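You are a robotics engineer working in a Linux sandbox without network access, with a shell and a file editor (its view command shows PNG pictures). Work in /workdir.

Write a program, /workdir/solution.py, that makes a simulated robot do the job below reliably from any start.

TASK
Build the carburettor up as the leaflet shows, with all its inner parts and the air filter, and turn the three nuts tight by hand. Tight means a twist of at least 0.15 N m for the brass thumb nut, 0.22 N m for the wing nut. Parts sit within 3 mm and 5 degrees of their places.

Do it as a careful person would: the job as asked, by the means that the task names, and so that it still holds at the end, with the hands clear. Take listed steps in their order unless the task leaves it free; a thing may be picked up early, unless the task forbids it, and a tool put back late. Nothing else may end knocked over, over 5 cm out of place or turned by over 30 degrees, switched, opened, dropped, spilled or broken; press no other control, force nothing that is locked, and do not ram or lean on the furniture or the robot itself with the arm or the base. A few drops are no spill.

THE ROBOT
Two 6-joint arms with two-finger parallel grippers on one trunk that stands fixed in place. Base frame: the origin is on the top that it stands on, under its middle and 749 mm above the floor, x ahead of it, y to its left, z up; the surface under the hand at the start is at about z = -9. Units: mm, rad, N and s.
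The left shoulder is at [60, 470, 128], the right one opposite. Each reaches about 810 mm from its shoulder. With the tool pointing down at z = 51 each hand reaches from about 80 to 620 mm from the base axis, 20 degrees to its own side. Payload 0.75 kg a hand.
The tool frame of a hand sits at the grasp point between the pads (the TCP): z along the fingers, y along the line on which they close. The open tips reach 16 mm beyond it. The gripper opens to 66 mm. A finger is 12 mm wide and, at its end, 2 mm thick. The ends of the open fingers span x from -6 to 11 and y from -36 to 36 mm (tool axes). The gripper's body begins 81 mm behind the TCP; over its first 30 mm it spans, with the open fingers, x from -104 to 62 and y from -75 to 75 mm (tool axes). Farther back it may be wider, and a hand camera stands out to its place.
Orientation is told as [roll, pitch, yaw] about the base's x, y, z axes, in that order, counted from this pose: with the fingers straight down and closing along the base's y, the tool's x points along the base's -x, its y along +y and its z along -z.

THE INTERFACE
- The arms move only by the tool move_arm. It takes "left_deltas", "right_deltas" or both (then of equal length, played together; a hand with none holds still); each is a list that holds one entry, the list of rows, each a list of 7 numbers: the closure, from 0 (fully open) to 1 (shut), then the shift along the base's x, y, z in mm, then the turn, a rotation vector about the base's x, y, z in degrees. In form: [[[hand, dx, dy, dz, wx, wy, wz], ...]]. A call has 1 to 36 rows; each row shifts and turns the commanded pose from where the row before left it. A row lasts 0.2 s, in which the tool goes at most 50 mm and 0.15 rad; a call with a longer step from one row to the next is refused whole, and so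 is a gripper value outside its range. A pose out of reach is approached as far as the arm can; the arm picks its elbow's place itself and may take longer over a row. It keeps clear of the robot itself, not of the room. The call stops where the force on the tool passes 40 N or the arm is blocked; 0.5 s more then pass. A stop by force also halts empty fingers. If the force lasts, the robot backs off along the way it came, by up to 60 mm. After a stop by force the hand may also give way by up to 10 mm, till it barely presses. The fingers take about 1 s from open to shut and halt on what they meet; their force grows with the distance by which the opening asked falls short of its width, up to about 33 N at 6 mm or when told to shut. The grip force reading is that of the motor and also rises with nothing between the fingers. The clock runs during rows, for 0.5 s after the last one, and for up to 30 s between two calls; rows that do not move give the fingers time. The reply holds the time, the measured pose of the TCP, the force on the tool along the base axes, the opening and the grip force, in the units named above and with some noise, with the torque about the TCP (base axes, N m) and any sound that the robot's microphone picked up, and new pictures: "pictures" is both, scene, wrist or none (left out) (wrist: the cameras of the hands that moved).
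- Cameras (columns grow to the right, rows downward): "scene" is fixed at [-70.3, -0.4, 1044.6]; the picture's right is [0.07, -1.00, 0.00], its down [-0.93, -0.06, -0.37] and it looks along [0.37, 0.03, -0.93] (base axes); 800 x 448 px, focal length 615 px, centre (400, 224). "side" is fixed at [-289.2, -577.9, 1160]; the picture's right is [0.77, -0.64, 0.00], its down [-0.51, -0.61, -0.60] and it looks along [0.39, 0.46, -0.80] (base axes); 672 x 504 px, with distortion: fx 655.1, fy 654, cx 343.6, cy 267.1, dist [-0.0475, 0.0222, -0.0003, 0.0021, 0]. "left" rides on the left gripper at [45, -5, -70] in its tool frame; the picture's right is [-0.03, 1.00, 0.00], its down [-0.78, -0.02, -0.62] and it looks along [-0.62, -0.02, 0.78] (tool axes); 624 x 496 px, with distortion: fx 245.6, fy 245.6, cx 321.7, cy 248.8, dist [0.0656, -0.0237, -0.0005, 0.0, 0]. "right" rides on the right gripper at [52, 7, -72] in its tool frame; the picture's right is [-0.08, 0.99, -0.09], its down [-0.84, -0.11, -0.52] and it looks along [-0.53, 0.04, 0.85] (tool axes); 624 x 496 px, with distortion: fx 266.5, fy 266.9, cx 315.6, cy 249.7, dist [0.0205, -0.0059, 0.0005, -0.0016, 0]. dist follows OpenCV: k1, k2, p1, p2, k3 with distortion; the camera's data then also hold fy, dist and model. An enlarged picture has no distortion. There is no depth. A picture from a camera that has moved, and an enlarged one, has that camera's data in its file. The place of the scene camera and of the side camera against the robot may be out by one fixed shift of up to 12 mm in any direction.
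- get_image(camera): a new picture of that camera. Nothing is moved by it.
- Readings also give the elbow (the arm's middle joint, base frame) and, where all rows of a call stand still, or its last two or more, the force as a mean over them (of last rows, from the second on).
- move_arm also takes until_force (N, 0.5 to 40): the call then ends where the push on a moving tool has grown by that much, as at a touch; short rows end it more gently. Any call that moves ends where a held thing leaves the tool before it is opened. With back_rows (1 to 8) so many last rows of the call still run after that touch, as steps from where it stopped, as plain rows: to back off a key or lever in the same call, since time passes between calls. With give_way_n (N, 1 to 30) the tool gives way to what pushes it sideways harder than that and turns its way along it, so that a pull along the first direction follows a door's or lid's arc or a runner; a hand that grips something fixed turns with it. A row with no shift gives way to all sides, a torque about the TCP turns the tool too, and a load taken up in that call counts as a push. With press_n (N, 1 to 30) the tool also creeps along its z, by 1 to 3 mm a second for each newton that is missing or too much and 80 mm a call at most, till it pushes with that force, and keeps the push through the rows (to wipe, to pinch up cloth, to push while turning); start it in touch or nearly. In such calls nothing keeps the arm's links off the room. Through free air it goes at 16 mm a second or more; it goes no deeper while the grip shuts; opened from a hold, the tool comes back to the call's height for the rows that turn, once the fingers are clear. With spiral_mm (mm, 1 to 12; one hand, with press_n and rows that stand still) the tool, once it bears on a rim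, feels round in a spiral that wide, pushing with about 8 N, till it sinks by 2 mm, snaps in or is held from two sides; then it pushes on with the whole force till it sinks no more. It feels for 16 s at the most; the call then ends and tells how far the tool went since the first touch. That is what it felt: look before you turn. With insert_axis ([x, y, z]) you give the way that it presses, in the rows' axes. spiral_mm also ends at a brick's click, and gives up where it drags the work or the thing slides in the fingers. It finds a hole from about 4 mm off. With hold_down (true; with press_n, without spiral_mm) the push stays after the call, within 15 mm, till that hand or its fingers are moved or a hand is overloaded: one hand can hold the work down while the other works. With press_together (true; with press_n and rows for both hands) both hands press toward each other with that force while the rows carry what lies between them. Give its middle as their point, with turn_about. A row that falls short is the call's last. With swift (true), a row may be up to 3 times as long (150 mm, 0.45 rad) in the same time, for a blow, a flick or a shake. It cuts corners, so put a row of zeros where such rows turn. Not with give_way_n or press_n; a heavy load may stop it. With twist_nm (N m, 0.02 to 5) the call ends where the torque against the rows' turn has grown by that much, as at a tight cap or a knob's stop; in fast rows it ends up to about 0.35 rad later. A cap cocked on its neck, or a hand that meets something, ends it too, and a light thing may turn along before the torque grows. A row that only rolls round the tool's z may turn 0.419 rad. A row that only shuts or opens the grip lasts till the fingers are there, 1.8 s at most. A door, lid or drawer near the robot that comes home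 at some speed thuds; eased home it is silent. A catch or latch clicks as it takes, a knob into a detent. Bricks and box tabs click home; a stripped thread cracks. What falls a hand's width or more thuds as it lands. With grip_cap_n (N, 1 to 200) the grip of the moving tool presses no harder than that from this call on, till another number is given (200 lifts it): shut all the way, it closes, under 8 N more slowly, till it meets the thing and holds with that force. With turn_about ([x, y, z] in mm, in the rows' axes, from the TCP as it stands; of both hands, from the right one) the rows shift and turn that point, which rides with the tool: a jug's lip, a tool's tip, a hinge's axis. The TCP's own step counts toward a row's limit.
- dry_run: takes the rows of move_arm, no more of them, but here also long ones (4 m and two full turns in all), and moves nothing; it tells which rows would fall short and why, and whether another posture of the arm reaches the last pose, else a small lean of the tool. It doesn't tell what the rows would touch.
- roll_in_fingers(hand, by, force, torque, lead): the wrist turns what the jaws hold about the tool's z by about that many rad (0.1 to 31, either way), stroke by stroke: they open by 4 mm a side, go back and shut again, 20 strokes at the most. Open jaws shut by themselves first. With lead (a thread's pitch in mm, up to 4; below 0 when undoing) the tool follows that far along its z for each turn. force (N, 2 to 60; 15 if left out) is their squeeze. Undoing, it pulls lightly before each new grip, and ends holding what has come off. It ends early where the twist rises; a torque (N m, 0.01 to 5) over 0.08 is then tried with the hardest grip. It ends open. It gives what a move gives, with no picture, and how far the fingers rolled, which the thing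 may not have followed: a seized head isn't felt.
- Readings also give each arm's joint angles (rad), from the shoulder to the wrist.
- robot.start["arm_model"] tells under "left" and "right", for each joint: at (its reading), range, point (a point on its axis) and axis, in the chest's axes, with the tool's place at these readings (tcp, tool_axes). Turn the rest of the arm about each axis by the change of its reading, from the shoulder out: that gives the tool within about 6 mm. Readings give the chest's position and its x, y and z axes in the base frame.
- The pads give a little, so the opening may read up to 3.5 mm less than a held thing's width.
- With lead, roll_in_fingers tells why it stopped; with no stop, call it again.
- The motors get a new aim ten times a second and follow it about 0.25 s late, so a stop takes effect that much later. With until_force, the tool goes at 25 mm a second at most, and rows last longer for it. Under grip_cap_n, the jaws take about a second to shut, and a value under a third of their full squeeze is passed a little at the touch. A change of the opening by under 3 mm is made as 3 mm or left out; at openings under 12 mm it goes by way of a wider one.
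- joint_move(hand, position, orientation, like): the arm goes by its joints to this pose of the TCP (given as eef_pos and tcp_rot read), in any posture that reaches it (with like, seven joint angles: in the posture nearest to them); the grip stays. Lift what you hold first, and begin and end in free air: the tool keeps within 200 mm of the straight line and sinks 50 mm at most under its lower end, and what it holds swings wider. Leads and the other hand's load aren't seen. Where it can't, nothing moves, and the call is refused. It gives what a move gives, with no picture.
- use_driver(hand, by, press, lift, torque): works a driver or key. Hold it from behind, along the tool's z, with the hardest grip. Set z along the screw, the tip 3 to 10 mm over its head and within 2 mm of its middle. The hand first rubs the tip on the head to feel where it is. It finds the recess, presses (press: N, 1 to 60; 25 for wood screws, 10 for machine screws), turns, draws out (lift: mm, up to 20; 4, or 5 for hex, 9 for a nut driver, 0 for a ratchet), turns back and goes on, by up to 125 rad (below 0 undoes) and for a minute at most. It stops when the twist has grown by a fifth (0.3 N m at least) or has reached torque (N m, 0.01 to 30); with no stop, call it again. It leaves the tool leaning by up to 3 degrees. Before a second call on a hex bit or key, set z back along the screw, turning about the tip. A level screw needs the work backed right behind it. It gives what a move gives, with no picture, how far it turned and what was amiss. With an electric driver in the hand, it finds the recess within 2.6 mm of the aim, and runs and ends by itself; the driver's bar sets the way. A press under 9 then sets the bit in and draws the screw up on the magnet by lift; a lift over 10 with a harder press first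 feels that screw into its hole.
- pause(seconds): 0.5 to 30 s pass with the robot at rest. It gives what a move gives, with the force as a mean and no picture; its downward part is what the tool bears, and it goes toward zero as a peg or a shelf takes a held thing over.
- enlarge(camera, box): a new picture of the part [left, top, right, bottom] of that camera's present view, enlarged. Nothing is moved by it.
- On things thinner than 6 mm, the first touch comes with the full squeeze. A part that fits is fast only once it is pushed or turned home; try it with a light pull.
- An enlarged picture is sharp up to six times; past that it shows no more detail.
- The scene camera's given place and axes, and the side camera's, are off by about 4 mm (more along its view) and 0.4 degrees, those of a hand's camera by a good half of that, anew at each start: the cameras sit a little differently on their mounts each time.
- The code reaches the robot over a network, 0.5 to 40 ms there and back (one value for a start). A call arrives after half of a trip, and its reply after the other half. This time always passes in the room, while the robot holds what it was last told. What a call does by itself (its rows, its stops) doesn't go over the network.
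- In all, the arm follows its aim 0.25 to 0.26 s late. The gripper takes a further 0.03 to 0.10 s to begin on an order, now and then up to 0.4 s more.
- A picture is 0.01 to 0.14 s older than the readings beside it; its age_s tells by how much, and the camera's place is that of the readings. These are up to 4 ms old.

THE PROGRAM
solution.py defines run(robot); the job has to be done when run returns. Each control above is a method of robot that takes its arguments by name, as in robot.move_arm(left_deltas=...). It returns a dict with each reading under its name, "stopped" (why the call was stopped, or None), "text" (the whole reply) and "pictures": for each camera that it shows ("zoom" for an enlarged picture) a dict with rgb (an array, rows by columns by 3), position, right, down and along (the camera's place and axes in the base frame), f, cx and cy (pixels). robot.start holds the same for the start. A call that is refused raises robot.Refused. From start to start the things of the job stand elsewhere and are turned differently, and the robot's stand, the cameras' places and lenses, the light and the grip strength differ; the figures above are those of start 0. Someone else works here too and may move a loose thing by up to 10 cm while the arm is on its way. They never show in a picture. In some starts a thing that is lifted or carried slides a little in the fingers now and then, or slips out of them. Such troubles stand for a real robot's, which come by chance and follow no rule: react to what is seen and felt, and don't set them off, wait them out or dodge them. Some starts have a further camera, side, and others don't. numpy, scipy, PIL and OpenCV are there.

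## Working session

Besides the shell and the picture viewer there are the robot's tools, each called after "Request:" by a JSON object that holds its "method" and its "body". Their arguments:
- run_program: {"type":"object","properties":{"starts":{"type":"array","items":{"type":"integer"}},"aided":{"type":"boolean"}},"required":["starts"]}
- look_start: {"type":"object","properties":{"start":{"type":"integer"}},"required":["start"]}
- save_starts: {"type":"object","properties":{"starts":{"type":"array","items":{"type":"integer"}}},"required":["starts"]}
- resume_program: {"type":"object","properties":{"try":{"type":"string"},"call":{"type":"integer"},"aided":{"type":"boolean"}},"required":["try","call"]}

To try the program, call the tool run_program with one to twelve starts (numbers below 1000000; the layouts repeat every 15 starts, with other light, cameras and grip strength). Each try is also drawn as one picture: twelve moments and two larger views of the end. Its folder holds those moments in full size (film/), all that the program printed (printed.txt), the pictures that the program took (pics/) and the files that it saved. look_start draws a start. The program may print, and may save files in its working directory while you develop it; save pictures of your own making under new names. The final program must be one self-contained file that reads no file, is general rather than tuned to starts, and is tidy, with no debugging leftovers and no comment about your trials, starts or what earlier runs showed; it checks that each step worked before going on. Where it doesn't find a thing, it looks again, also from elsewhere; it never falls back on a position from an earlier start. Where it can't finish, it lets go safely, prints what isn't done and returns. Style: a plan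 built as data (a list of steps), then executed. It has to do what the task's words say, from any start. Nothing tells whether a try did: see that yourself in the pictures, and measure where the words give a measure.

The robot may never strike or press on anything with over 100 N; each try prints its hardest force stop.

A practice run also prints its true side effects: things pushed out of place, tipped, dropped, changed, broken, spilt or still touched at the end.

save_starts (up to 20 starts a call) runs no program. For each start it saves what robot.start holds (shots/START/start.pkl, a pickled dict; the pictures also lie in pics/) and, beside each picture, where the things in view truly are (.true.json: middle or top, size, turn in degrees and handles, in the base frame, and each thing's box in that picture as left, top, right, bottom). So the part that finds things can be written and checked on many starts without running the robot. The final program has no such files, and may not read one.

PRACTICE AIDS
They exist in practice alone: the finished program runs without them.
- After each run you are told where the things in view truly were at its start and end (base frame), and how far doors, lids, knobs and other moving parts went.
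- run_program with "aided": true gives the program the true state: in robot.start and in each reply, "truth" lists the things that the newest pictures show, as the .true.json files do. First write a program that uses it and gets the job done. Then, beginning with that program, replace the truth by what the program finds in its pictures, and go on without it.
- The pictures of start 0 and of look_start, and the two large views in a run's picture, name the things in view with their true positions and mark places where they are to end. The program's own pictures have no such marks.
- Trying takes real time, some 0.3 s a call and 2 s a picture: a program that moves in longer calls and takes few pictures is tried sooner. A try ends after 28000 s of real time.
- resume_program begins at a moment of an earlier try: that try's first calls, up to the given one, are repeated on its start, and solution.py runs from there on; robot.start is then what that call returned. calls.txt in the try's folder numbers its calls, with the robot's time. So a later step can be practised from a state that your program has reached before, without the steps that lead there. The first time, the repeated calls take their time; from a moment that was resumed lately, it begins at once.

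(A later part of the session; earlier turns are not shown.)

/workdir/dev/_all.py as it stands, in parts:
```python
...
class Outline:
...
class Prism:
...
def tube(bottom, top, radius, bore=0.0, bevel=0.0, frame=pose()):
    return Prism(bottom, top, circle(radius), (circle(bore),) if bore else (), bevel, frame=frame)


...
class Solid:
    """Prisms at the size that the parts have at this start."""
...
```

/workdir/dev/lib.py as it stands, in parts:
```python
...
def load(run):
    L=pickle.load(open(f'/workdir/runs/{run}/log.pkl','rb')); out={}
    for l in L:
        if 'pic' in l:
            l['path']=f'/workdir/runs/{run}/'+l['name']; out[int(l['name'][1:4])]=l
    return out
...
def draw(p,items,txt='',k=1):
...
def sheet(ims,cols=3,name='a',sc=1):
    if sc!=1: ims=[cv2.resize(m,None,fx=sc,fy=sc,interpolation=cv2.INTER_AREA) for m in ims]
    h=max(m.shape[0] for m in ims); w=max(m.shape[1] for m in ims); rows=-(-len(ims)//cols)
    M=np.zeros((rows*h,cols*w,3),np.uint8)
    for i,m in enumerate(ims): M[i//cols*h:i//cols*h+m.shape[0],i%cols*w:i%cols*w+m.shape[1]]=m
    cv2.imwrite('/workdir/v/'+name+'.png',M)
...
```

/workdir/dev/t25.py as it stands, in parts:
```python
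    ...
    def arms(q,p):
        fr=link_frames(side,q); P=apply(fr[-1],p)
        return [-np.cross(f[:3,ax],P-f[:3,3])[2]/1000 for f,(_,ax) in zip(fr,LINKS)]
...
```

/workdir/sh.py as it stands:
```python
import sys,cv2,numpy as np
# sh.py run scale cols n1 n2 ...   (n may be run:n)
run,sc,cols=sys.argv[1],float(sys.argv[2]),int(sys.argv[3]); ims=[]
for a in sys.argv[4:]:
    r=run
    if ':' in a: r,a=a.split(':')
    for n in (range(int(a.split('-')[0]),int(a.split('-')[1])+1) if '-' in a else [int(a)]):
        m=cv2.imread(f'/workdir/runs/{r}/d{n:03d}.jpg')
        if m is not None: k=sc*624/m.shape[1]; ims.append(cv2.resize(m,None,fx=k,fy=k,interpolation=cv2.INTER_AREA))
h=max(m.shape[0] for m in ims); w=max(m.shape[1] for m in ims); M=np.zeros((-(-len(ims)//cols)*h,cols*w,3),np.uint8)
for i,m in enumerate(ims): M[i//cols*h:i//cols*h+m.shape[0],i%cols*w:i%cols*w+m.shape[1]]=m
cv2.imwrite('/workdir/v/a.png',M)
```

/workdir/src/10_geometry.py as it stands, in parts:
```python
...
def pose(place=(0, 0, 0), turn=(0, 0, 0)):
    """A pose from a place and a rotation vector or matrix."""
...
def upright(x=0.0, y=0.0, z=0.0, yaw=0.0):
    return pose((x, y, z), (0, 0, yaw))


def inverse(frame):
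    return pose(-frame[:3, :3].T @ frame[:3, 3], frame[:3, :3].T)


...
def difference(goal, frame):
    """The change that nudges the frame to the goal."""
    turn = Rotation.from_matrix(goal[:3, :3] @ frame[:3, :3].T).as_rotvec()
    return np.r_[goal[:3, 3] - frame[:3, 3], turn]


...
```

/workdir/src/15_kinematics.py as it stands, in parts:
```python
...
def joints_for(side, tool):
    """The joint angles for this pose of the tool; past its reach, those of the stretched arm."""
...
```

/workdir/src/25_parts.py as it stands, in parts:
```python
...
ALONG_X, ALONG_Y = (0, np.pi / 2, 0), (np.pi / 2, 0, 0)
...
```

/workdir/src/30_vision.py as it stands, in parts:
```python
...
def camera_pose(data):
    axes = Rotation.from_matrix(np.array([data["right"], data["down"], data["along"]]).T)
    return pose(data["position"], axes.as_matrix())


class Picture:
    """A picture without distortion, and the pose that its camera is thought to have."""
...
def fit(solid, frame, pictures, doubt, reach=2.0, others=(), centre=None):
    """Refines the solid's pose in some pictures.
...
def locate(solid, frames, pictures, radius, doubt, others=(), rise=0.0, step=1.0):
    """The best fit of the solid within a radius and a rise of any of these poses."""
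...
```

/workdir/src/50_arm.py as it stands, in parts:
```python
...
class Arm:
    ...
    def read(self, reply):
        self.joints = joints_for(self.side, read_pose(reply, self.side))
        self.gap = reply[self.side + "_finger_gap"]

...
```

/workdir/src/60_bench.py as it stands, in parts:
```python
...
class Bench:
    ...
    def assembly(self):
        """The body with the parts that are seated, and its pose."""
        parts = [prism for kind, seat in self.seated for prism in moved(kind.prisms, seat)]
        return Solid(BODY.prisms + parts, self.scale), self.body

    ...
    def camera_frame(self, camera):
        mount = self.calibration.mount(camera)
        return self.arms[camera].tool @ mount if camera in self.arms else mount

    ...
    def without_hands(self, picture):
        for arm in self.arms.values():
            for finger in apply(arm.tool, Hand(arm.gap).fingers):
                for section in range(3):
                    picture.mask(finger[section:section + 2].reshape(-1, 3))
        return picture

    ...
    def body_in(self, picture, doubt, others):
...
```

```bash
cd /workdir && python sh.py 021_start22 0.6 4 209 210 221 222 225 226 229 230 021_start3:299 021_start3:300 021_start3:303-304 021_start3:307-308 021_start3:311-312
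```

```text
(no output)
```

View /workdir/v/a.png

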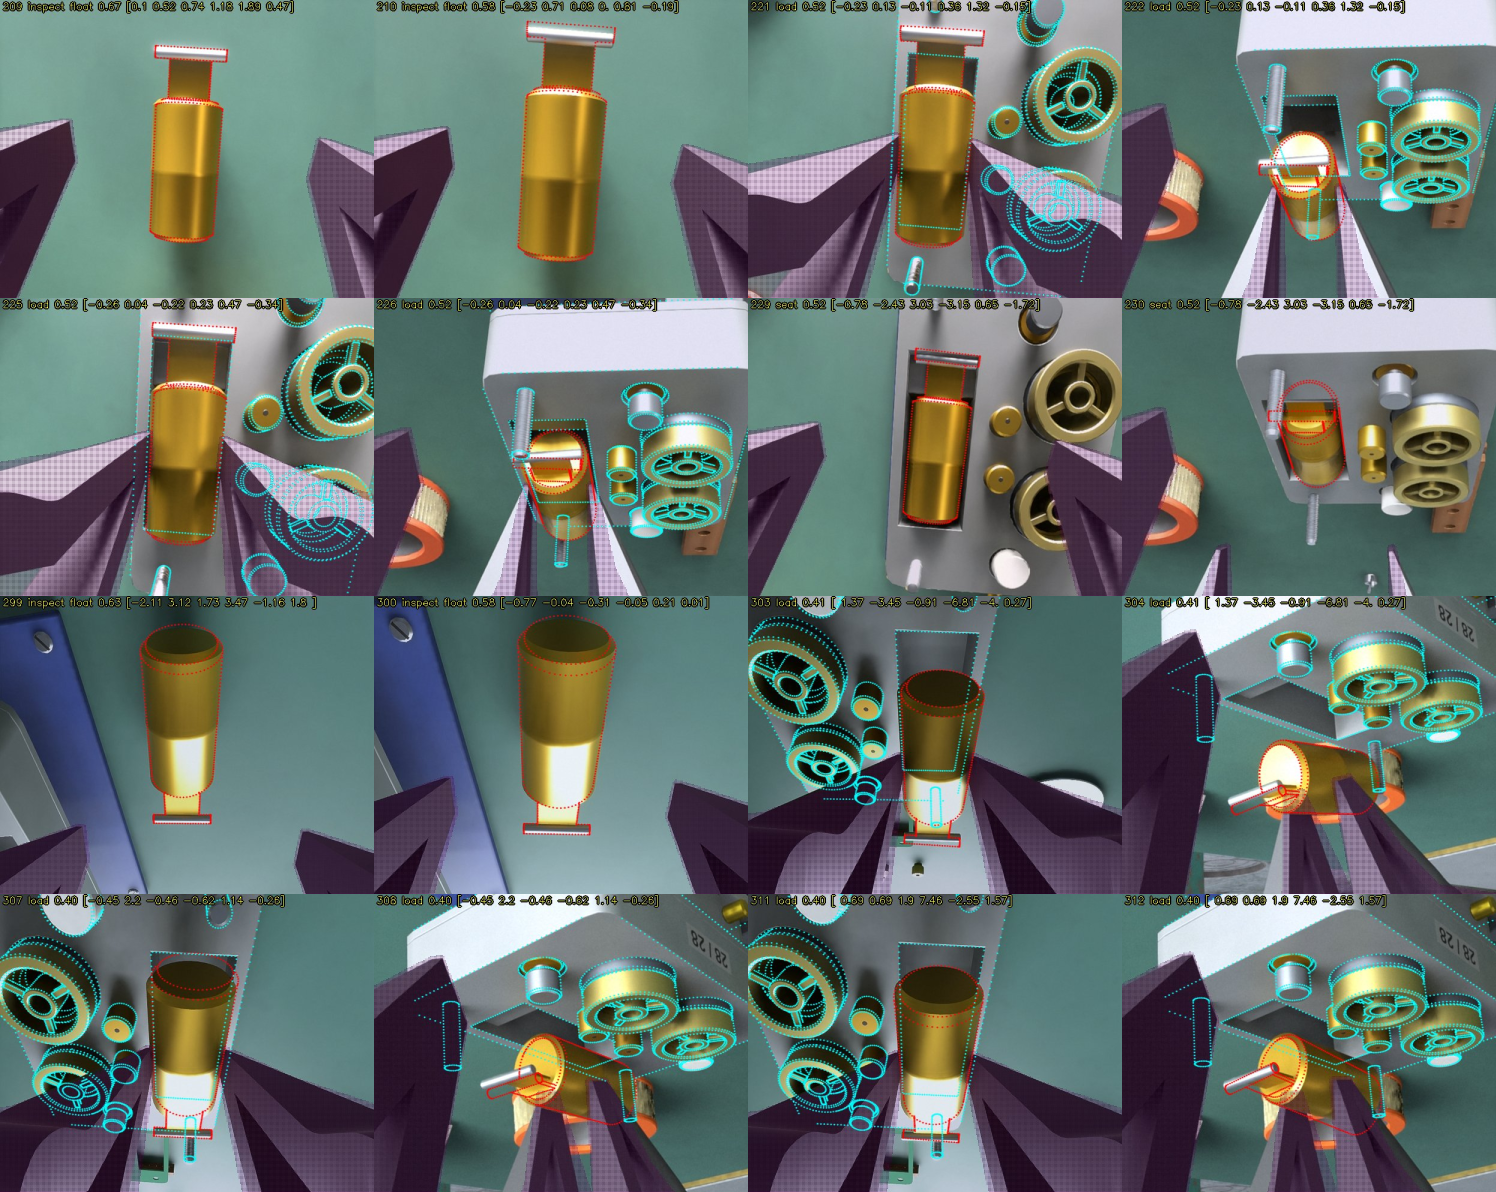

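```bash
cd /workdir && python sh.py 021_start22 1.2 2 222 230 021_start3:304 021_start3:303; ls runs/021_start3/pics | wc -l; ls runs/021_start3/pics | sed -n '1,10p'; cat dev/lib.py; sed -n '555,575p' runs/021_start3/calls.txt
```

```text
906
000_left.json
000_left.png
000_right.json
000_right.png
000_scene.json
000_scene.png
000_side.json
000_side.png
006_zoom.json
006_zoom.png
import os; os.environ["OMP_NUM_THREADS"]="1"; os.environ["OPENBLAS_NUM_THREADS"]="1"
import glob,pickle,sys,time
_src=''.join(open(f).read() for f in sorted(glob.glob('/workdir/src/[1-8]*.py')))
open('/workdir/dev/_all.py','w').write(_src)
def dbg(*a,level=1):
    if level<=VERB: print(*a)
VERB=0
def dbg_pic(*a,**k): pass
def dbg_reply(*a): pass
exec(compile(_src,'/workdir/dev/_all.py','exec'))
np.set_printoptions(precision=2,suppress=True,linewidth=200)
def load(run):
    L=pickle.load(open(f'/workdir/runs/{run}/log.pkl','rb')); out={}
    for l in L:
        if 'pic' in l:
            l['path']=f'/workdir/runs/{run}/'+l['name']; out[int(l['name'][1:4])]=l
    return out
def getpic(l):
    d=dict(l['pic'],rgb=cv2.imread(l['path'])[:,:,::-1]); return Picture(d,camera_pose(d))
def draw(p,items,txt='',k=1):
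    m=p.rgb[:,:,::-1].copy()
    if k!=1: m=cv2.resize(m,None,fx=k,fy=k,interpolation=cv2.INTER_CUBIC)
    for i,(s,f) in enumerate(items):
        P,_,w=s.edges(f,p)
        for u,ww in zip((p.project(P)+.5)*k-.5,w):
            if abs(u).max()<5000: cv2.circle(m,tuple((u*16).round().astype(int).tolist()),12,[(0,0,255),(255,0,255),(255,255,0)][i%3] if ww==1 else (255,80,0),-1,cv2.LINE_AA,4)
    cv2.putText(m,txt,(4,14),0,.45,(0,0,0),3); cv2.putText(m,txt,(4,14),0,.45,(0,255,255),1)
    return m
def sheet(ims,cols=3,name='a',sc=1):
    if sc!=1: ims=[cv2.resize(m,None,fx=sc,fy=sc,interpolation=cv2.INTER_AREA) for m in ims]
    h=max(m.shape[0] for m in ims); w=max(m.shape[1] for m in ims); rows=-(-len(ims)//cols)
    M=np.zeros((rows*h,cols*w,3),np.uint8)
    for i,m in enumerate(ims): M[i//cols*h:i//cols*h+m.shape[0],i%cols*w:i%cols*w+m.shape[1]]=m
    cv2.imwrite('/workdir/v/'+name+'.png',M)
def toolpose(r,side): return pose(r[side+'_eef_pos'],Rotation.from_euler('xyz',r[side+'_tcp_rot']).as_matrix()@np.diag([-1.,1,-1]))
555 915.4 s move_arm
556 917.5 s move_arm
557 919.3 s move_arm
558 921.7 s move_arm
559 923.3 s move_arm
560 923.3 s enlarge
561 923.8 s enlarge
562 927.6 s move_arm
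563 929.7 s move_arm
564 931.8 s move_arm
565 934.0 s move_arm
566 936.1 s move_arm
567 936.1 s enlarge
568 936.6 s enlarge
569 940.1 s move_arm
570 942.2 s move_arm
571 942.3 s enlarge
572 942.8 s enlarge
573 946.8 s move_arm
574 948.8 s pause
575 949.5 s move_arm
```

View /workdir/v/a.png

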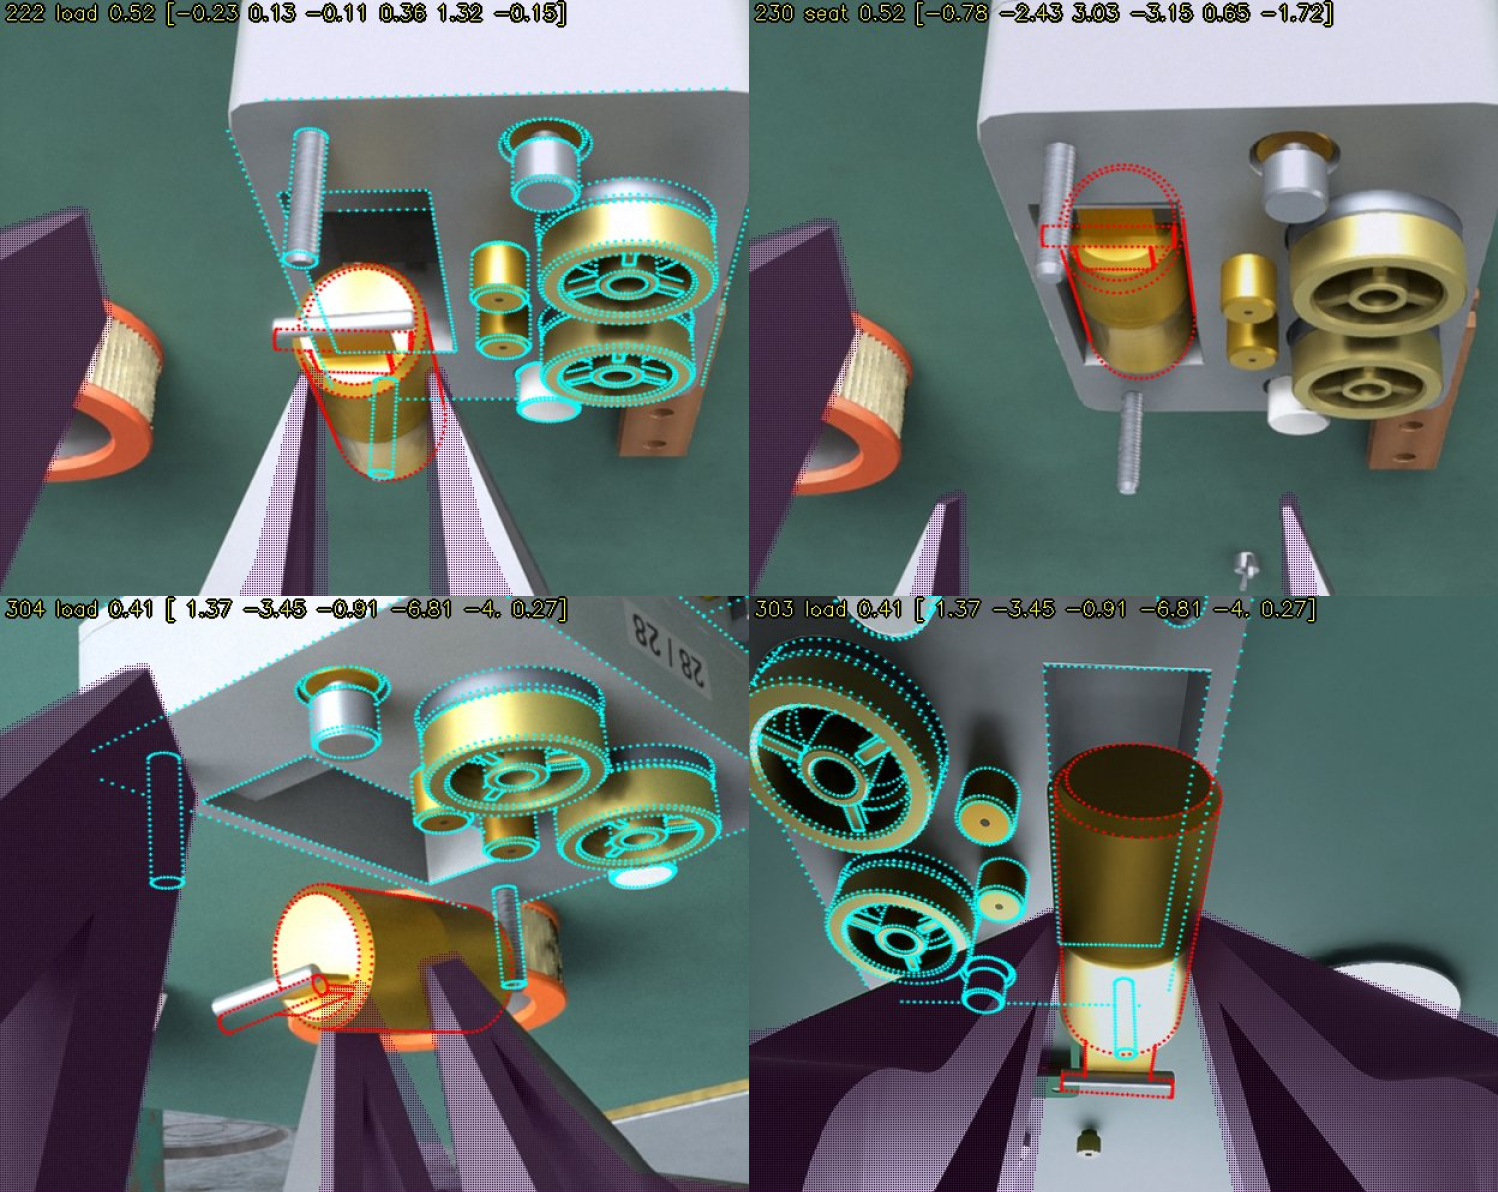

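```bash
cd /workdir && cat runs/021_start3/pics/560_zoom.json | head -c 600; echo; ls runs/021_start3/pics | grep -E '^(55|56|57)' | grep png; cat >> dev/lib.py <<'E'

import json,io,copyreg
class _R: start=None
def state(run,k):
    st=pickle.load(open(f'/workdir/shots/0/start.pkl','rb'))
    class U(pickle.Unpickler):
        def persistent_load(s,k): return {"robot":_R,"lenses":st['pictures'],"empty":{}}[k] if k in("robot","lenses","empty") else None if k.startswith('step') else globals()[k]
    return U(open(f'/workdir/runs/{run}/state{k}.pkl','rb')).load()['bench']
def zoom(run,call):
    d=json.load(open(f'/workdir/runs/{run}/pics/{call:03d}_zoom.json')); d['rgb']=cv2.imread(f'/workdir/runs/{run}/pics/{call:03d}_zoom.png')[:,:,::-1]; return d
E
W=120 ./lg 021_start3 2 9 9 | grep -E "pic|line" | head -20;  W=120 ./lg 021_start22 2 9 9 | grep -E "pic|line" | head -30;  W=120 ./lg 021_start0 2 9 9 | grep -E "pic|line" | head -40
```

```text
{"position": [158.5, -218.1, 185.7], "right": [-0.9041, 0.4242, 0.0495], "down": [0.1598, 0.2286, 0.9603], "along": [0.3961, 0.8762, -0.2745], "f": 1608.6, "cx": 202.0, "cy": 306.0, "age_s": 0.03}
559_zoom.png
560_zoom.png
566_zoom.png
567_zoom.png
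574_zoom.png
575_zoom.png
579_zoom.png
545|  pic 299 inspect float 0.63 [-2.11 3.12 1.73 3.47 -1.16 1.8 ]
549|  pic 300 inspect float 0.58 [-0.77 -0.04 -0.31 -0.05 0.21 0.01]
560|  pic 301 left body 0.67 [-0.15 0.13 -0.17 0.16 0.27 0.22]
561|  pic 302 right body 0.63 [ 0.03 0.1 0.06 -0.05 -0.2 -0.1 ]
561|  pic 303 load 0.41 [ 1.37 -3.45 -0.91 -6.81 -4. 0.27]
561|  pic 304 load 0.41 [ 1.37 -3.45 -0.91 -6.81 -4. 0.27]
561|  line up [ -2.86 3.97 -11.45 7. 4.39 -0.46] support 0.41
567|  pic 305 left body 0.67 [ 0.09 0.26 -0.06 0.39 0.35 -0. ]
568|  pic 306 right body 0.62 [ 0.23 0.49 -0.1 0. -0.21 -0.02]
568|  pic 307 load 0.40 [-0.45 2.2 -0.46 -0.62 1.14 -0.26]
568|  pic 308 load 0.40 [-0.45 2.2 -0.46 -0.62 1.14 -0.26]
568|  line up [ 0.46 -3.62 2.64 0.43 -1.1 0.46] support 0.40
571|  pic 309 left body 0.67 [-0.07 -0.09 0.04 0.14 0.2 0.04]
572|  pic 310 right body 0.62 [ 0.2 0.41 -0.07 0. -0.22 -0.1 ]
572|  pic 311 load 0.40 [ 0.69 0.69 1.9 7.46 -2.55 1.57]
572|  pic 312 load 0.40 [ 0.69 0.69 1.9 7.46 -2.55 1.57]
572|  line up [-1.08 -0.66 -1.75 -7.39 2.67 -1.64] support 0.40
580|  pic 313 search []
582|  pic 314 search []
604|  pic 315 search [(0.36), (0.35), (0.33), (0.3), (0.3), (0.27)]
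376|  pic 209 inspect float 0.67 [0.1 0.52 0.74 1.18 1.89 0.47]
381|  pic 210 inspect float 0.58 [-0.23 0.71 0.08 0. 0.81 -0.19]
389|  pic 211 left body 0.66 [ 0.95 -0.33 1.13 -0.66 0.35 0.21]
390|  pic 212 right body 0.63 [-0.36 -1.69 0.91 -0.02 0.06 0.38]
390|  pic 213 load 0.57 [-0.05 0.82 -0.23 -1.86 -0.57 -0.16]
390|  pic 214 load 0.57 [-0.05 0.82 -0.23 -1.86 -0.57 -0.16]
390|  line up [ -0.01 -2.54 -10.71 0.48 0.4 -0.26] support 0.57
395|  pic 215 left body 0.66 [ 0.57 -0.28 0.35 -0.5 -0.08 0.12]
396|  pic 216 right body 0.63 [-0.35 -1.64 0.82 -0. 0.12 0.31]
396|  pic 217 load 0.53 [-0.41 0.29 0.37 0.13 1.53 -0.08]
396|  pic 218 load 0.53 [-0.41 0.29 0.37 0.13 1.53 -0.08]
396|  line up [ 1.07 -0.69 1.04 -0.46 -1.69 0.08] support 0.53
398|  pic 219 left body 0.65 [-0.13 0.05 0.21 -0.46 -0.43 -0. ]
399|  pic 220 right body 0.64 [-0.31 -1.43 0.72 0. 0.1 0.28]
399|  pic 221 load 0.52 [-0.23 0.13 -0.11 0.36 1.32 -0.15]
399|  pic 222 load 0.52 [-0.23 0.13 -0.11 0.36 1.32 -0.15]
399|  line up [ 0.26 -0.44 0.21 -0.57 -1.92 0.01] support 0.52
402|  pic 223 left body 0.65 [ 0.27 -0.04 0.44 0.11 -0.37 0.03]
403|  pic 224 right body 0.60 [-0.22 -0.75 0.47 0.06 -0.08 0.13]
403|  pic 225 load 0.52 [-0.26 0.04 -0.22 0.23 0.47 -0.34]
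403|  pic 226 load 0.52 [-0.26 0.04 -0.22 0.23 0.47 -0.34]
408|  pic 227 left body 0.65 [-0.19 -0.13 0.21 -0.13 -0.8 0.1 ]
409|  pic 228 right body 0.63 [-0.34 -2.01 0.97 -0.07 0.15 0.08]
409|  pic 229 seat 0.52 [-0.78 -2.43 3.03 -3.15 0.65 -1.72]
409|  pic 230 seat 0.52 [-0.78 -2.43 3.03 -3.15 0.65 -1.72]
350|  pic 197 inspect float 0.58 [2.42 5.57 2.75 2.71 0.41 0.48]
354|  pic 198 inspect float 0.58 [ 0.04 -1.85 -3.95 -3.95 -0.84 0.2 ]
367|  pic 199 left body 0.64 [-0.11 -0.17 -1.29 -0.21 0.4 -0.28]
368|  pic 200 right body 0.64 [-0.31 -0.78 -2.05 -0.1 0.29 -0.16]
368|  pic 201 load 0.53 [-1.12 -0.98 0.71 0.55 1.47 0.06]
368|  pic 202 load 0.53 [-1.12 -0.98 0.71 0.55 1.47 0.06]
368|  line up [ 0.37 0.38 -13.41 -0.66 -1.26 -0.24] support 0.53
374|  pic 203 left body 0.64 [-0.22 -0.45 -0.94 -0.55 0.14 -0.38]
375|  pic 204 right body 0.63 [ 0.03 0.06 -0.03 0.05 0.1 -0.14]
375|  pic 205 load 0.50 [ 0.05 -2.37 -0.86 -1.25 0.3 -0.18]
375|  pic 206 load 0.50 [ 0.05 -2.37 -0.86 -1.25 0.3 -0.18]
375|  line up [ 0.01 1.89 0.85 1.07 -0.12 0.1 ] support 0.50
381|  pic 207 left body 0.65 [-0.06 -0.06 -0.7 -0.39 0.09 -0.15]
382|  pic 208 right body 0.65 [ 0.07 0.22 -0.06 0.05 0.06 -0.11]
382|  pic 209 load 0.53 [ 0.04 1.6 -0.28 0.06 -0.05 -0.18]
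382|  pic 210 load 0.53 [ 0.04 1.6 -0.28 0.06 -0.05 -0.18]
382|  line up [-0.1 -0.87 0.2 0.1 0.21 -0.04] support 0.53
385|  pic 211 left body 0.65 [-0.23 -0.43 -0.46 -0.45 0.18 -0.18]
386|  pic 212 right body 0.64 [ 0.06 0.08 -0.03 0.04 0.08 -0.09]
386|  pic 213 load 0.53 [-0.14 0.02 0.03 -0.08 0.27 0.06]
386|  pic 214 load 0.53 [-0.14 0.02 0.03 -0.08 0.27 0.06]
386|  line up [-0.43 -0.62 -0.74 0.07 0.02 -0.12] support 0.53
391|  pic 215 left body 0.65 [ 0.02 -0.23 -0.39 -0.48 0.06 -0.14]
392|  pic 216 right body 0.64 [ 0.03 0.12 -0.03 0.01 0.07 -0.02]
392|  pic 217 load 0.50 [-0.12 -0.04 -0.35 0.12 0.53 -0.12]
392|  pic 218 load 0.50 [-0.12 -0.04 -0.35 0.12 0.53 -0.12]
392|  line up [ 0.12 -0.61 -0.65 -0.19 -0.44 -0.21] support 0.50
395|  pic 219 left body 0.59 [-0.29 -0.25 -0.18 -0.07 0.63 -0.12]
396|  pic 220 right body 0.63 [ 0.09 0.75 -0.19 0.05 -0.02 0.08]
396|  pic 221 load 0.50 [ 0.19 0.31 0.05 -0.3 0.27 -0.18]
396|  pic 222 load 0.50 [ 0.19 0.31 0.05 -0.3 0.27 -0.18]
401|  pic 223 left body 0.65 [ 0.13 -0.29 -0.67 -0.53 0.19 0. ]
402|  pic 224 right body 0.66 [ 0.08 0.7 -0.14 0.08 -0.01 0.1 ]
402|  pic 225 seat 0.59 [-1.6 0.97 -2.23 1.69 1.74 0.48]
402|  pic 226 seat 0.59 [-1.6 0.97 -2.23 1.69 1.74 0.48]
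```

```bash
cd /workdir && for r in 021_start0 021_start22 021_start3; do ls -l --time-style=full-iso runs/$r/film.png runs/$r/log.txt runs/$r/d001.jpg runs/$r/pics/006_zoom.png| cut -c30-; grep -c enlarge runs/$r/calls.txt; ls runs/$r/pics/*zoom.png | wc -l; tail -1 runs/$r/log.txt; done; df -h /workdir | tail -1; du -sh runs; ls -l --time-style=full-iso runs/007*/film.png runs/006*/film.png runs/008*/film.png | cut -c30-
```

```text
823 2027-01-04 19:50:10.112600279 +0000 runs/021_start0/d001.jpg
562 1970-01-01 00:00:00.000000000 +0000 runs/021_start0/film.png
047 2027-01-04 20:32:31.716607408 +0000 runs/021_start0/log.txt
322 1970-01-01 00:00:00.000000000 +0000 runs/021_start0/pics/006_zoom.png
530
530
1|1267|END t=2152 cpu=272
940 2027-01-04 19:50:05.477661734 +0000 runs/021_start22/d001.jpg
765 1970-01-01 00:00:00.000000000 +0000 runs/021_start22/film.png
735 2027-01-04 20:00:16.672525792 +0000 runs/021_start22/log.txt
175 1970-01-01 00:00:00.000000000 +0000 runs/021_start22/pics/006_zoom.png
152
152
1|417|END t=658 cpu=125
555 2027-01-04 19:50:11.699884474 +0000 runs/021_start3/d001.jpg
816 1970-01-01 00:00:00.000000000 +0000 runs/021_start3/film.png
049 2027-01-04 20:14:48.208899215 +0000 runs/021_start3/log.txt
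872 1970-01-01 00:00:00.000000000 +0000 runs/021_start3/pics/006_zoom.png
449
449
1|1010|END t=1621 cpu=226
/dev/vda        252G  3.5G   78G   5% /
1.6G	runs
103 1970-01-01 00:00:00.000000000 +0000 runs/006_start22/film.png
105 1970-01-01 00:00:00.000000000 +0000 runs/006_start23/film.png
922 1970-01-01 00:00:00.000000000 +0000 runs/007_start0/film.png
611 1970-01-01 00:00:00.000000000 +0000 runs/007_start1/film.png
669 1970-01-01 00:00:00.000000000 +0000 runs/007_start11/film.png
740 1970-01-01 00:00:00.000000000 +0000 runs/007_start14/film.png
180 1970-01-01 00:00:00.000000000 +0000 runs/007_start2/film.png
260 1970-01-01 00:00:00.000000000 +0000 runs/007_start22/film.png
785 1970-01-01 00:00:00.000000000 +0000 runs/007_start3/film.png
349 1970-01-01 00:00:00.000000000 +0000 runs/007_start4/film.png
605 1970-01-01 00:00:00.000000000 +0000 runs/007_start5/film.png
020 1970-01-01 00:00:00.000000000 +0000 runs/007_start6/film.png
663 1970-01-01 00:00:00.000000000 +0000 runs/007_start8/film.png
661 1970-01-01 00:00:00.000000000 +0000 runs/007_start9/film.png
415 1970-01-01 00:00:00.000000000 +0000 runs/008_start0/film.png
770 1970-01-01 00:00:00.000000000 +0000 runs/008_start22/film.png
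```

```bash
cd /workdir && for r in runs/007*; do echo $r $(find $r -maxdepth 1 -type f -newermt 2000-01-01 -printf '%TT\n' | sort | sed -n '1p;$p' | cut -c1-8); done; cat > dev/t30.py <<'E'
# placed picture pairs of the float -> model fit
exec(open('/workdir/dev/lib.py').read())
import re
def zooms(run):
    calls=[int(l.split()[0]) for l in open(f'/workdir/runs/{run}/calls.txt') if 'enlarge' in l]
    fs=sorted(glob.glob(f'/workdir/runs/{run}/pics/*_zoom.png'),key=lambda f:int(f.split('/')[-1].split('_')[0]))
    return {c:int(f.split('/')[-1].split('_')[0]) for c,f in zip(calls,fs)}
out=[]
for run,pairs in (('021_start3',[560,567,571]),('021_start22',[389,395,398,402,408]),('021_start0',[367,374,381,391,395,401])):
    b=state(run,9); Z=zooms(run)
    for c in pairs:
        ds={s:zoom(run,Z[c+k]) for k,s in enumerate(('left','right'))}
        for s,d in ds.items():
            b.arms[s].joints=joints_for(s,camera_pose(d)@inverse(b.calibration.mounts[s])); b.arms[s].gap=25 if s=='left' and c not in(408,401) else 66
        ps=[]
        for s,d in ds.items():
            p=b.without_hands(Picture(d,b.camera_frame(s))); f=b.body_in(p,4,()); p.frame=inverse(f.frame)@p.frame; ps.append(p); print(run,c,s,round(f.support,2))
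            p.__dict__.pop('edge_distances',None)
        out.append((run,c,b.scale,b.assembly[0].prisms,ps))
pickle.dump(out,open('/workdir/dev/float.pkl','wb'))
E
python dev/t30.py | tr '\n' ';'
```

```text
runs/007_start0 17:23:55 17:24:14
runs/007_start1 17:24:18 17:24:35
runs/007_start11 17:24:18 17:24:35
runs/007_start14 17:23:55 17:24:14
runs/007_start2 17:23:34 17:23:52
runs/007_start22 17:23:32 17:25:23
runs/007_start3 17:24:15 17:24:32
runs/007_start4 17:23:34 17:23:51
runs/007_start5 17:23:33 17:23:49
runs/007_start6 17:24:19 17:24:36
runs/007_start8 17:23:55 17:24:14
runs/007_start9 17:23:55 17:24:14
021_start3 560 left 0.61;021_start3 560 right 0.62;021_start3 567 left 0.62;021_start3 567 right 0.59;021_start3 571 left 0.63;021_start3 571 right 0.59;021_start22 389 left 0.63;021_start22 389 right 0.59;021_start22 395 left 0.64;021_start22 395 right 0.6;021_start22 398 left 0.63;021_start22 398 right 0.6;021_start22 402 left 0.63;021_start22 402 right 0.59;021_start22 408 left 0.65;021_start22 408 right 0.62;021_start0 367 left 0.59;021_start0 367 right 0.6;021_start0 374 left 0.62;021_start0 374 right 0.6;021_start0 381 left 0.63;021_start0 381 right 0.61;021_start0 391 left 0.63;021_start0 391 right 0.61;021_start0 395 left 0.59;021_start0 395 right 0.61;021_start0 401 left 0.65;021_start0 401 right 0.65;
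```

```bash
cd /workdir && cat > dev/t31.py <<'E'
exec(open('/workdir/dev/lib.py').read())
D=pickle.load(open('/workdir/dev/float.pkl','rb'))
P=dict(x0=-35.9,x1=18.1,r=13.3,e=1.0,bev=1.8,az=23,at=0.75,ay=7.6,px=33.9,pz=23,pl=12.9,pr=2)
def model(P):
    g=type('G',(),P)
    return [tube(g.x0,g.x1,g.r,0,g.bev,pose((0,0,15.5),ALONG_X)@np.diag([g.e,1,1,1])),Prism(g.az-g.at,g.az+g.at,Outline((g.px-g.x1)/2,g.ay,x=(g.px+g.x1)/2)),tube(-g.pl,g.pl,g.pr,frame=pose((g.px,0,g.pz),ALONG_Y))]
H={560:41,567:28,571:31,389:40,395:29,398:29,402:15,408:0,367:43,374:29,381:30,391:30,395:16,401:0}
def fits(P,F,reach=1.0):
    m=model(P); return [fit(Solid(m,s),f,ps,[5,5,5,.1,.1,.1],reach,[(Solid(A,s),pose())]) for (r,c,s,A,ps),f in zip(D,F)]
P['e']=float(sys.argv[1])
F=[locate(Solid(model(P),s),[upright(0,29*s,-26*s+H[c])@pose(turn=(a,0,0)) for a in(-.1,0,.1)],ps,5,[5,5,5,.1,.1,.1],[(Solid(A,s),pose())],rise=5,step=.7).frame for r,c,s,A,ps in D]
def score(P): R=fits(P,F,0.6); return np.mean([x.support for x in R]),R
best,R=score(P); print(best)
for st in (1,.5,.5,.25):
    for k in P:
        if k=='x0': continue
        for sg in (1,-1):
            while True:
                Q=dict(P); Q[k]+=sg*st*(0.04 if k=='e' else .4 if k in('r','at','pr','bev') else 1); s,R2=score(Q)
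                if s<=best: break
                best,P,R=s,Q,R2; F=[x.frame for x in R]
    print(round(best,3),{k:round(v,2) for k,v in P.items()},flush=True)
ims=[]
for (r,c,s,A,ps),x in zip(D,R):
    print(c,round(x.support,2),difference(x.frame,upright(0,29*s,-26*s))*[1,1,1,57,57,57])
    if c in(560,398,408,367,401,395): ims+=[draw(p,[(Solid(model(P),s),x.frame)],f'{c}') for p in ps]
sheet(ims,4,'a'+sys.argv[1],.6)
E
(timeout 560 python dev/t31.py 1.0 > /tmp/o1 &  timeout 560 python dev/t31.py 1.15 > /tmp/o2; wait); cat /tmp/o1 /tmp/o2
```

```text
0.48835898446509934
0.663 {'x0': -35.9, 'x1': 18.1, 'r': 14.1, 'e': 1.08, 'bev': 1.8, 'az': 22, 'at': 0.75, 'ay': 7.6, 'px': 33.9, 'pz': 23, 'pl': 12.9, 'pr': 1.2}
0.708 {'x0': -35.9, 'x1': 18.6, 'r': 13.9, 'e': 1.1, 'bev': 2.0, 'az': 22, 'at': 0.75, 'ay': 8.1, 'px': 33.9, 'pz': 22.5, 'pl': 13.4, 'pr': 1.2}
0.712 {'x0': -35.9, 'x1': 18.6, 'r': 13.9, 'e': 1.1, 'bev': 1.8, 'az': 22, 'at': 0.55, 'ay': 8.1, 'px': 33.9, 'pz': 23.0, 'pl': 13.4, 'pr': 1.2}
0.722 {'x0': -35.9, 'x1': 18.35, 'r': 13.9, 'e': 1.1, 'bev': 1.8, 'az': 22.25, 'at': 0.55, 'ay': 7.85, 'px': 33.9, 'pz': 23.0, 'pl': 13.4, 'pr': 1.1}
560 0.76 [ 4.29  1.26 40.47  0.84 -7.42  0.7 ]
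567 0.72 [-1.43 -0.81 26.59 -2.13  0.19  0.5 ]
571 0.74 [ 2.3  -0.38 29.07 -0.91  0.28  0.78]
389 0.85 [-1.97  0.27 39.35  3.14 -0.08  1.28]
395 0.25 [ 10.28  -1.47   9.66  -0.59 -13.64  -0.58]
398 0.88 [ 0.22  1.03 28.2   2.87  0.43  1.21]
402 0.84 [-0.38  0.31 15.49  3.32  0.47  1.15]
408 0.75 [ 1.2  -0.56  0.06 -0.81  0.1  -1.73]
367 0.77 [ 2.88  0.7  42.93  0.67 -1.32  0.36]
374 0.78 [ 0.47  1.17 28.7   1.84 -1.52 -0.02]
381 0.8 [-0.61  0.94 29.74  1.87 -0.65  0.19]
391 0.7 [ 1.55  0.83 31.25  2.09 -0.46  0.61]
395 0.7 [-1.44  1.16 14.36  2.69 -0.28  0.45]
401 0.56 [ 1.   -0.46 -0.25  1.37 -2.92  1.73]
0.5079486526296885
0.614 {'x0': -35.9, 'x1': 19.1, 'r': 13.7, 'e': 1.11, 'bev': 1.8, 'az': 22, 'at': 0.75, 'ay': 7.6, 'px': 33.9, 'pz': 23, 'pl': 12.9, 'pr': 1.2}
0.699 {'x0': -35.9, 'x1': 18.6, 'r': 13.9, 'e': 1.11, 'bev': 2.0, 'az': 22, 'at': 0.55, 'ay': 8.1, 'px': 33.9, 'pz': 23, 'pl': 13.4, 'pr': 1.2}
0.699 {'x0': -35.9, 'x1': 18.6, 'r': 13.9, 'e': 1.11, 'bev': 2.0, 'az': 22, 'at': 0.55, 'ay': 8.1, 'px': 33.9, 'pz': 23, 'pl': 13.4, 'pr': 1.2}
0.707 {'x0': -35.9, 'x1': 18.6, 'r': 14.0, 'e': 1.1, 'bev': 2.0, 'az': 22.25, 'at': 0.55, 'ay': 7.85, 'px': 33.9, 'pz': 23, 'pl': 13.4, 'pr': 1.2}
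560 0.34 [ 2.5   1.89 41.58  2.45 -0.77  0.2 ]
567 0.73 [-1.49 -0.77 26.57 -2.   -0.02  0.46]
571 0.75 [ 2.21 -0.38 29.11 -0.85  0.23  0.76]
389 0.84 [-2.1   0.22 39.26  3.01 -0.16  1.29]
395 0.29 [ 3.15 -3.64 17.4  -7.65 -2.18 -0.85]
398 0.87 [ 0.1   1.06 28.11  2.94  0.33  1.23]
402 0.83 [-0.43  0.48 15.45  3.87  0.2   1.22]
408 0.74 [ 1.18 -0.54  0.02 -0.73 -0.13 -1.71]
367 0.77 [ 2.89  0.69 42.91  0.66 -1.39  0.36]
374 0.79 [ 0.35  1.15 28.67  1.95 -1.53  0.14]
381 0.81 [-0.68  0.92 29.71  1.9  -0.69  0.27]
391 0.8 [-0.44  0.87 30.63  1.96 -0.33  0.69]
395 0.72 [-1.61  1.24 14.39  3.31 -0.27  0.74]
401 0.63 [-0.57 -0.34 -0.5   1.84 -2.28  1.96]
```

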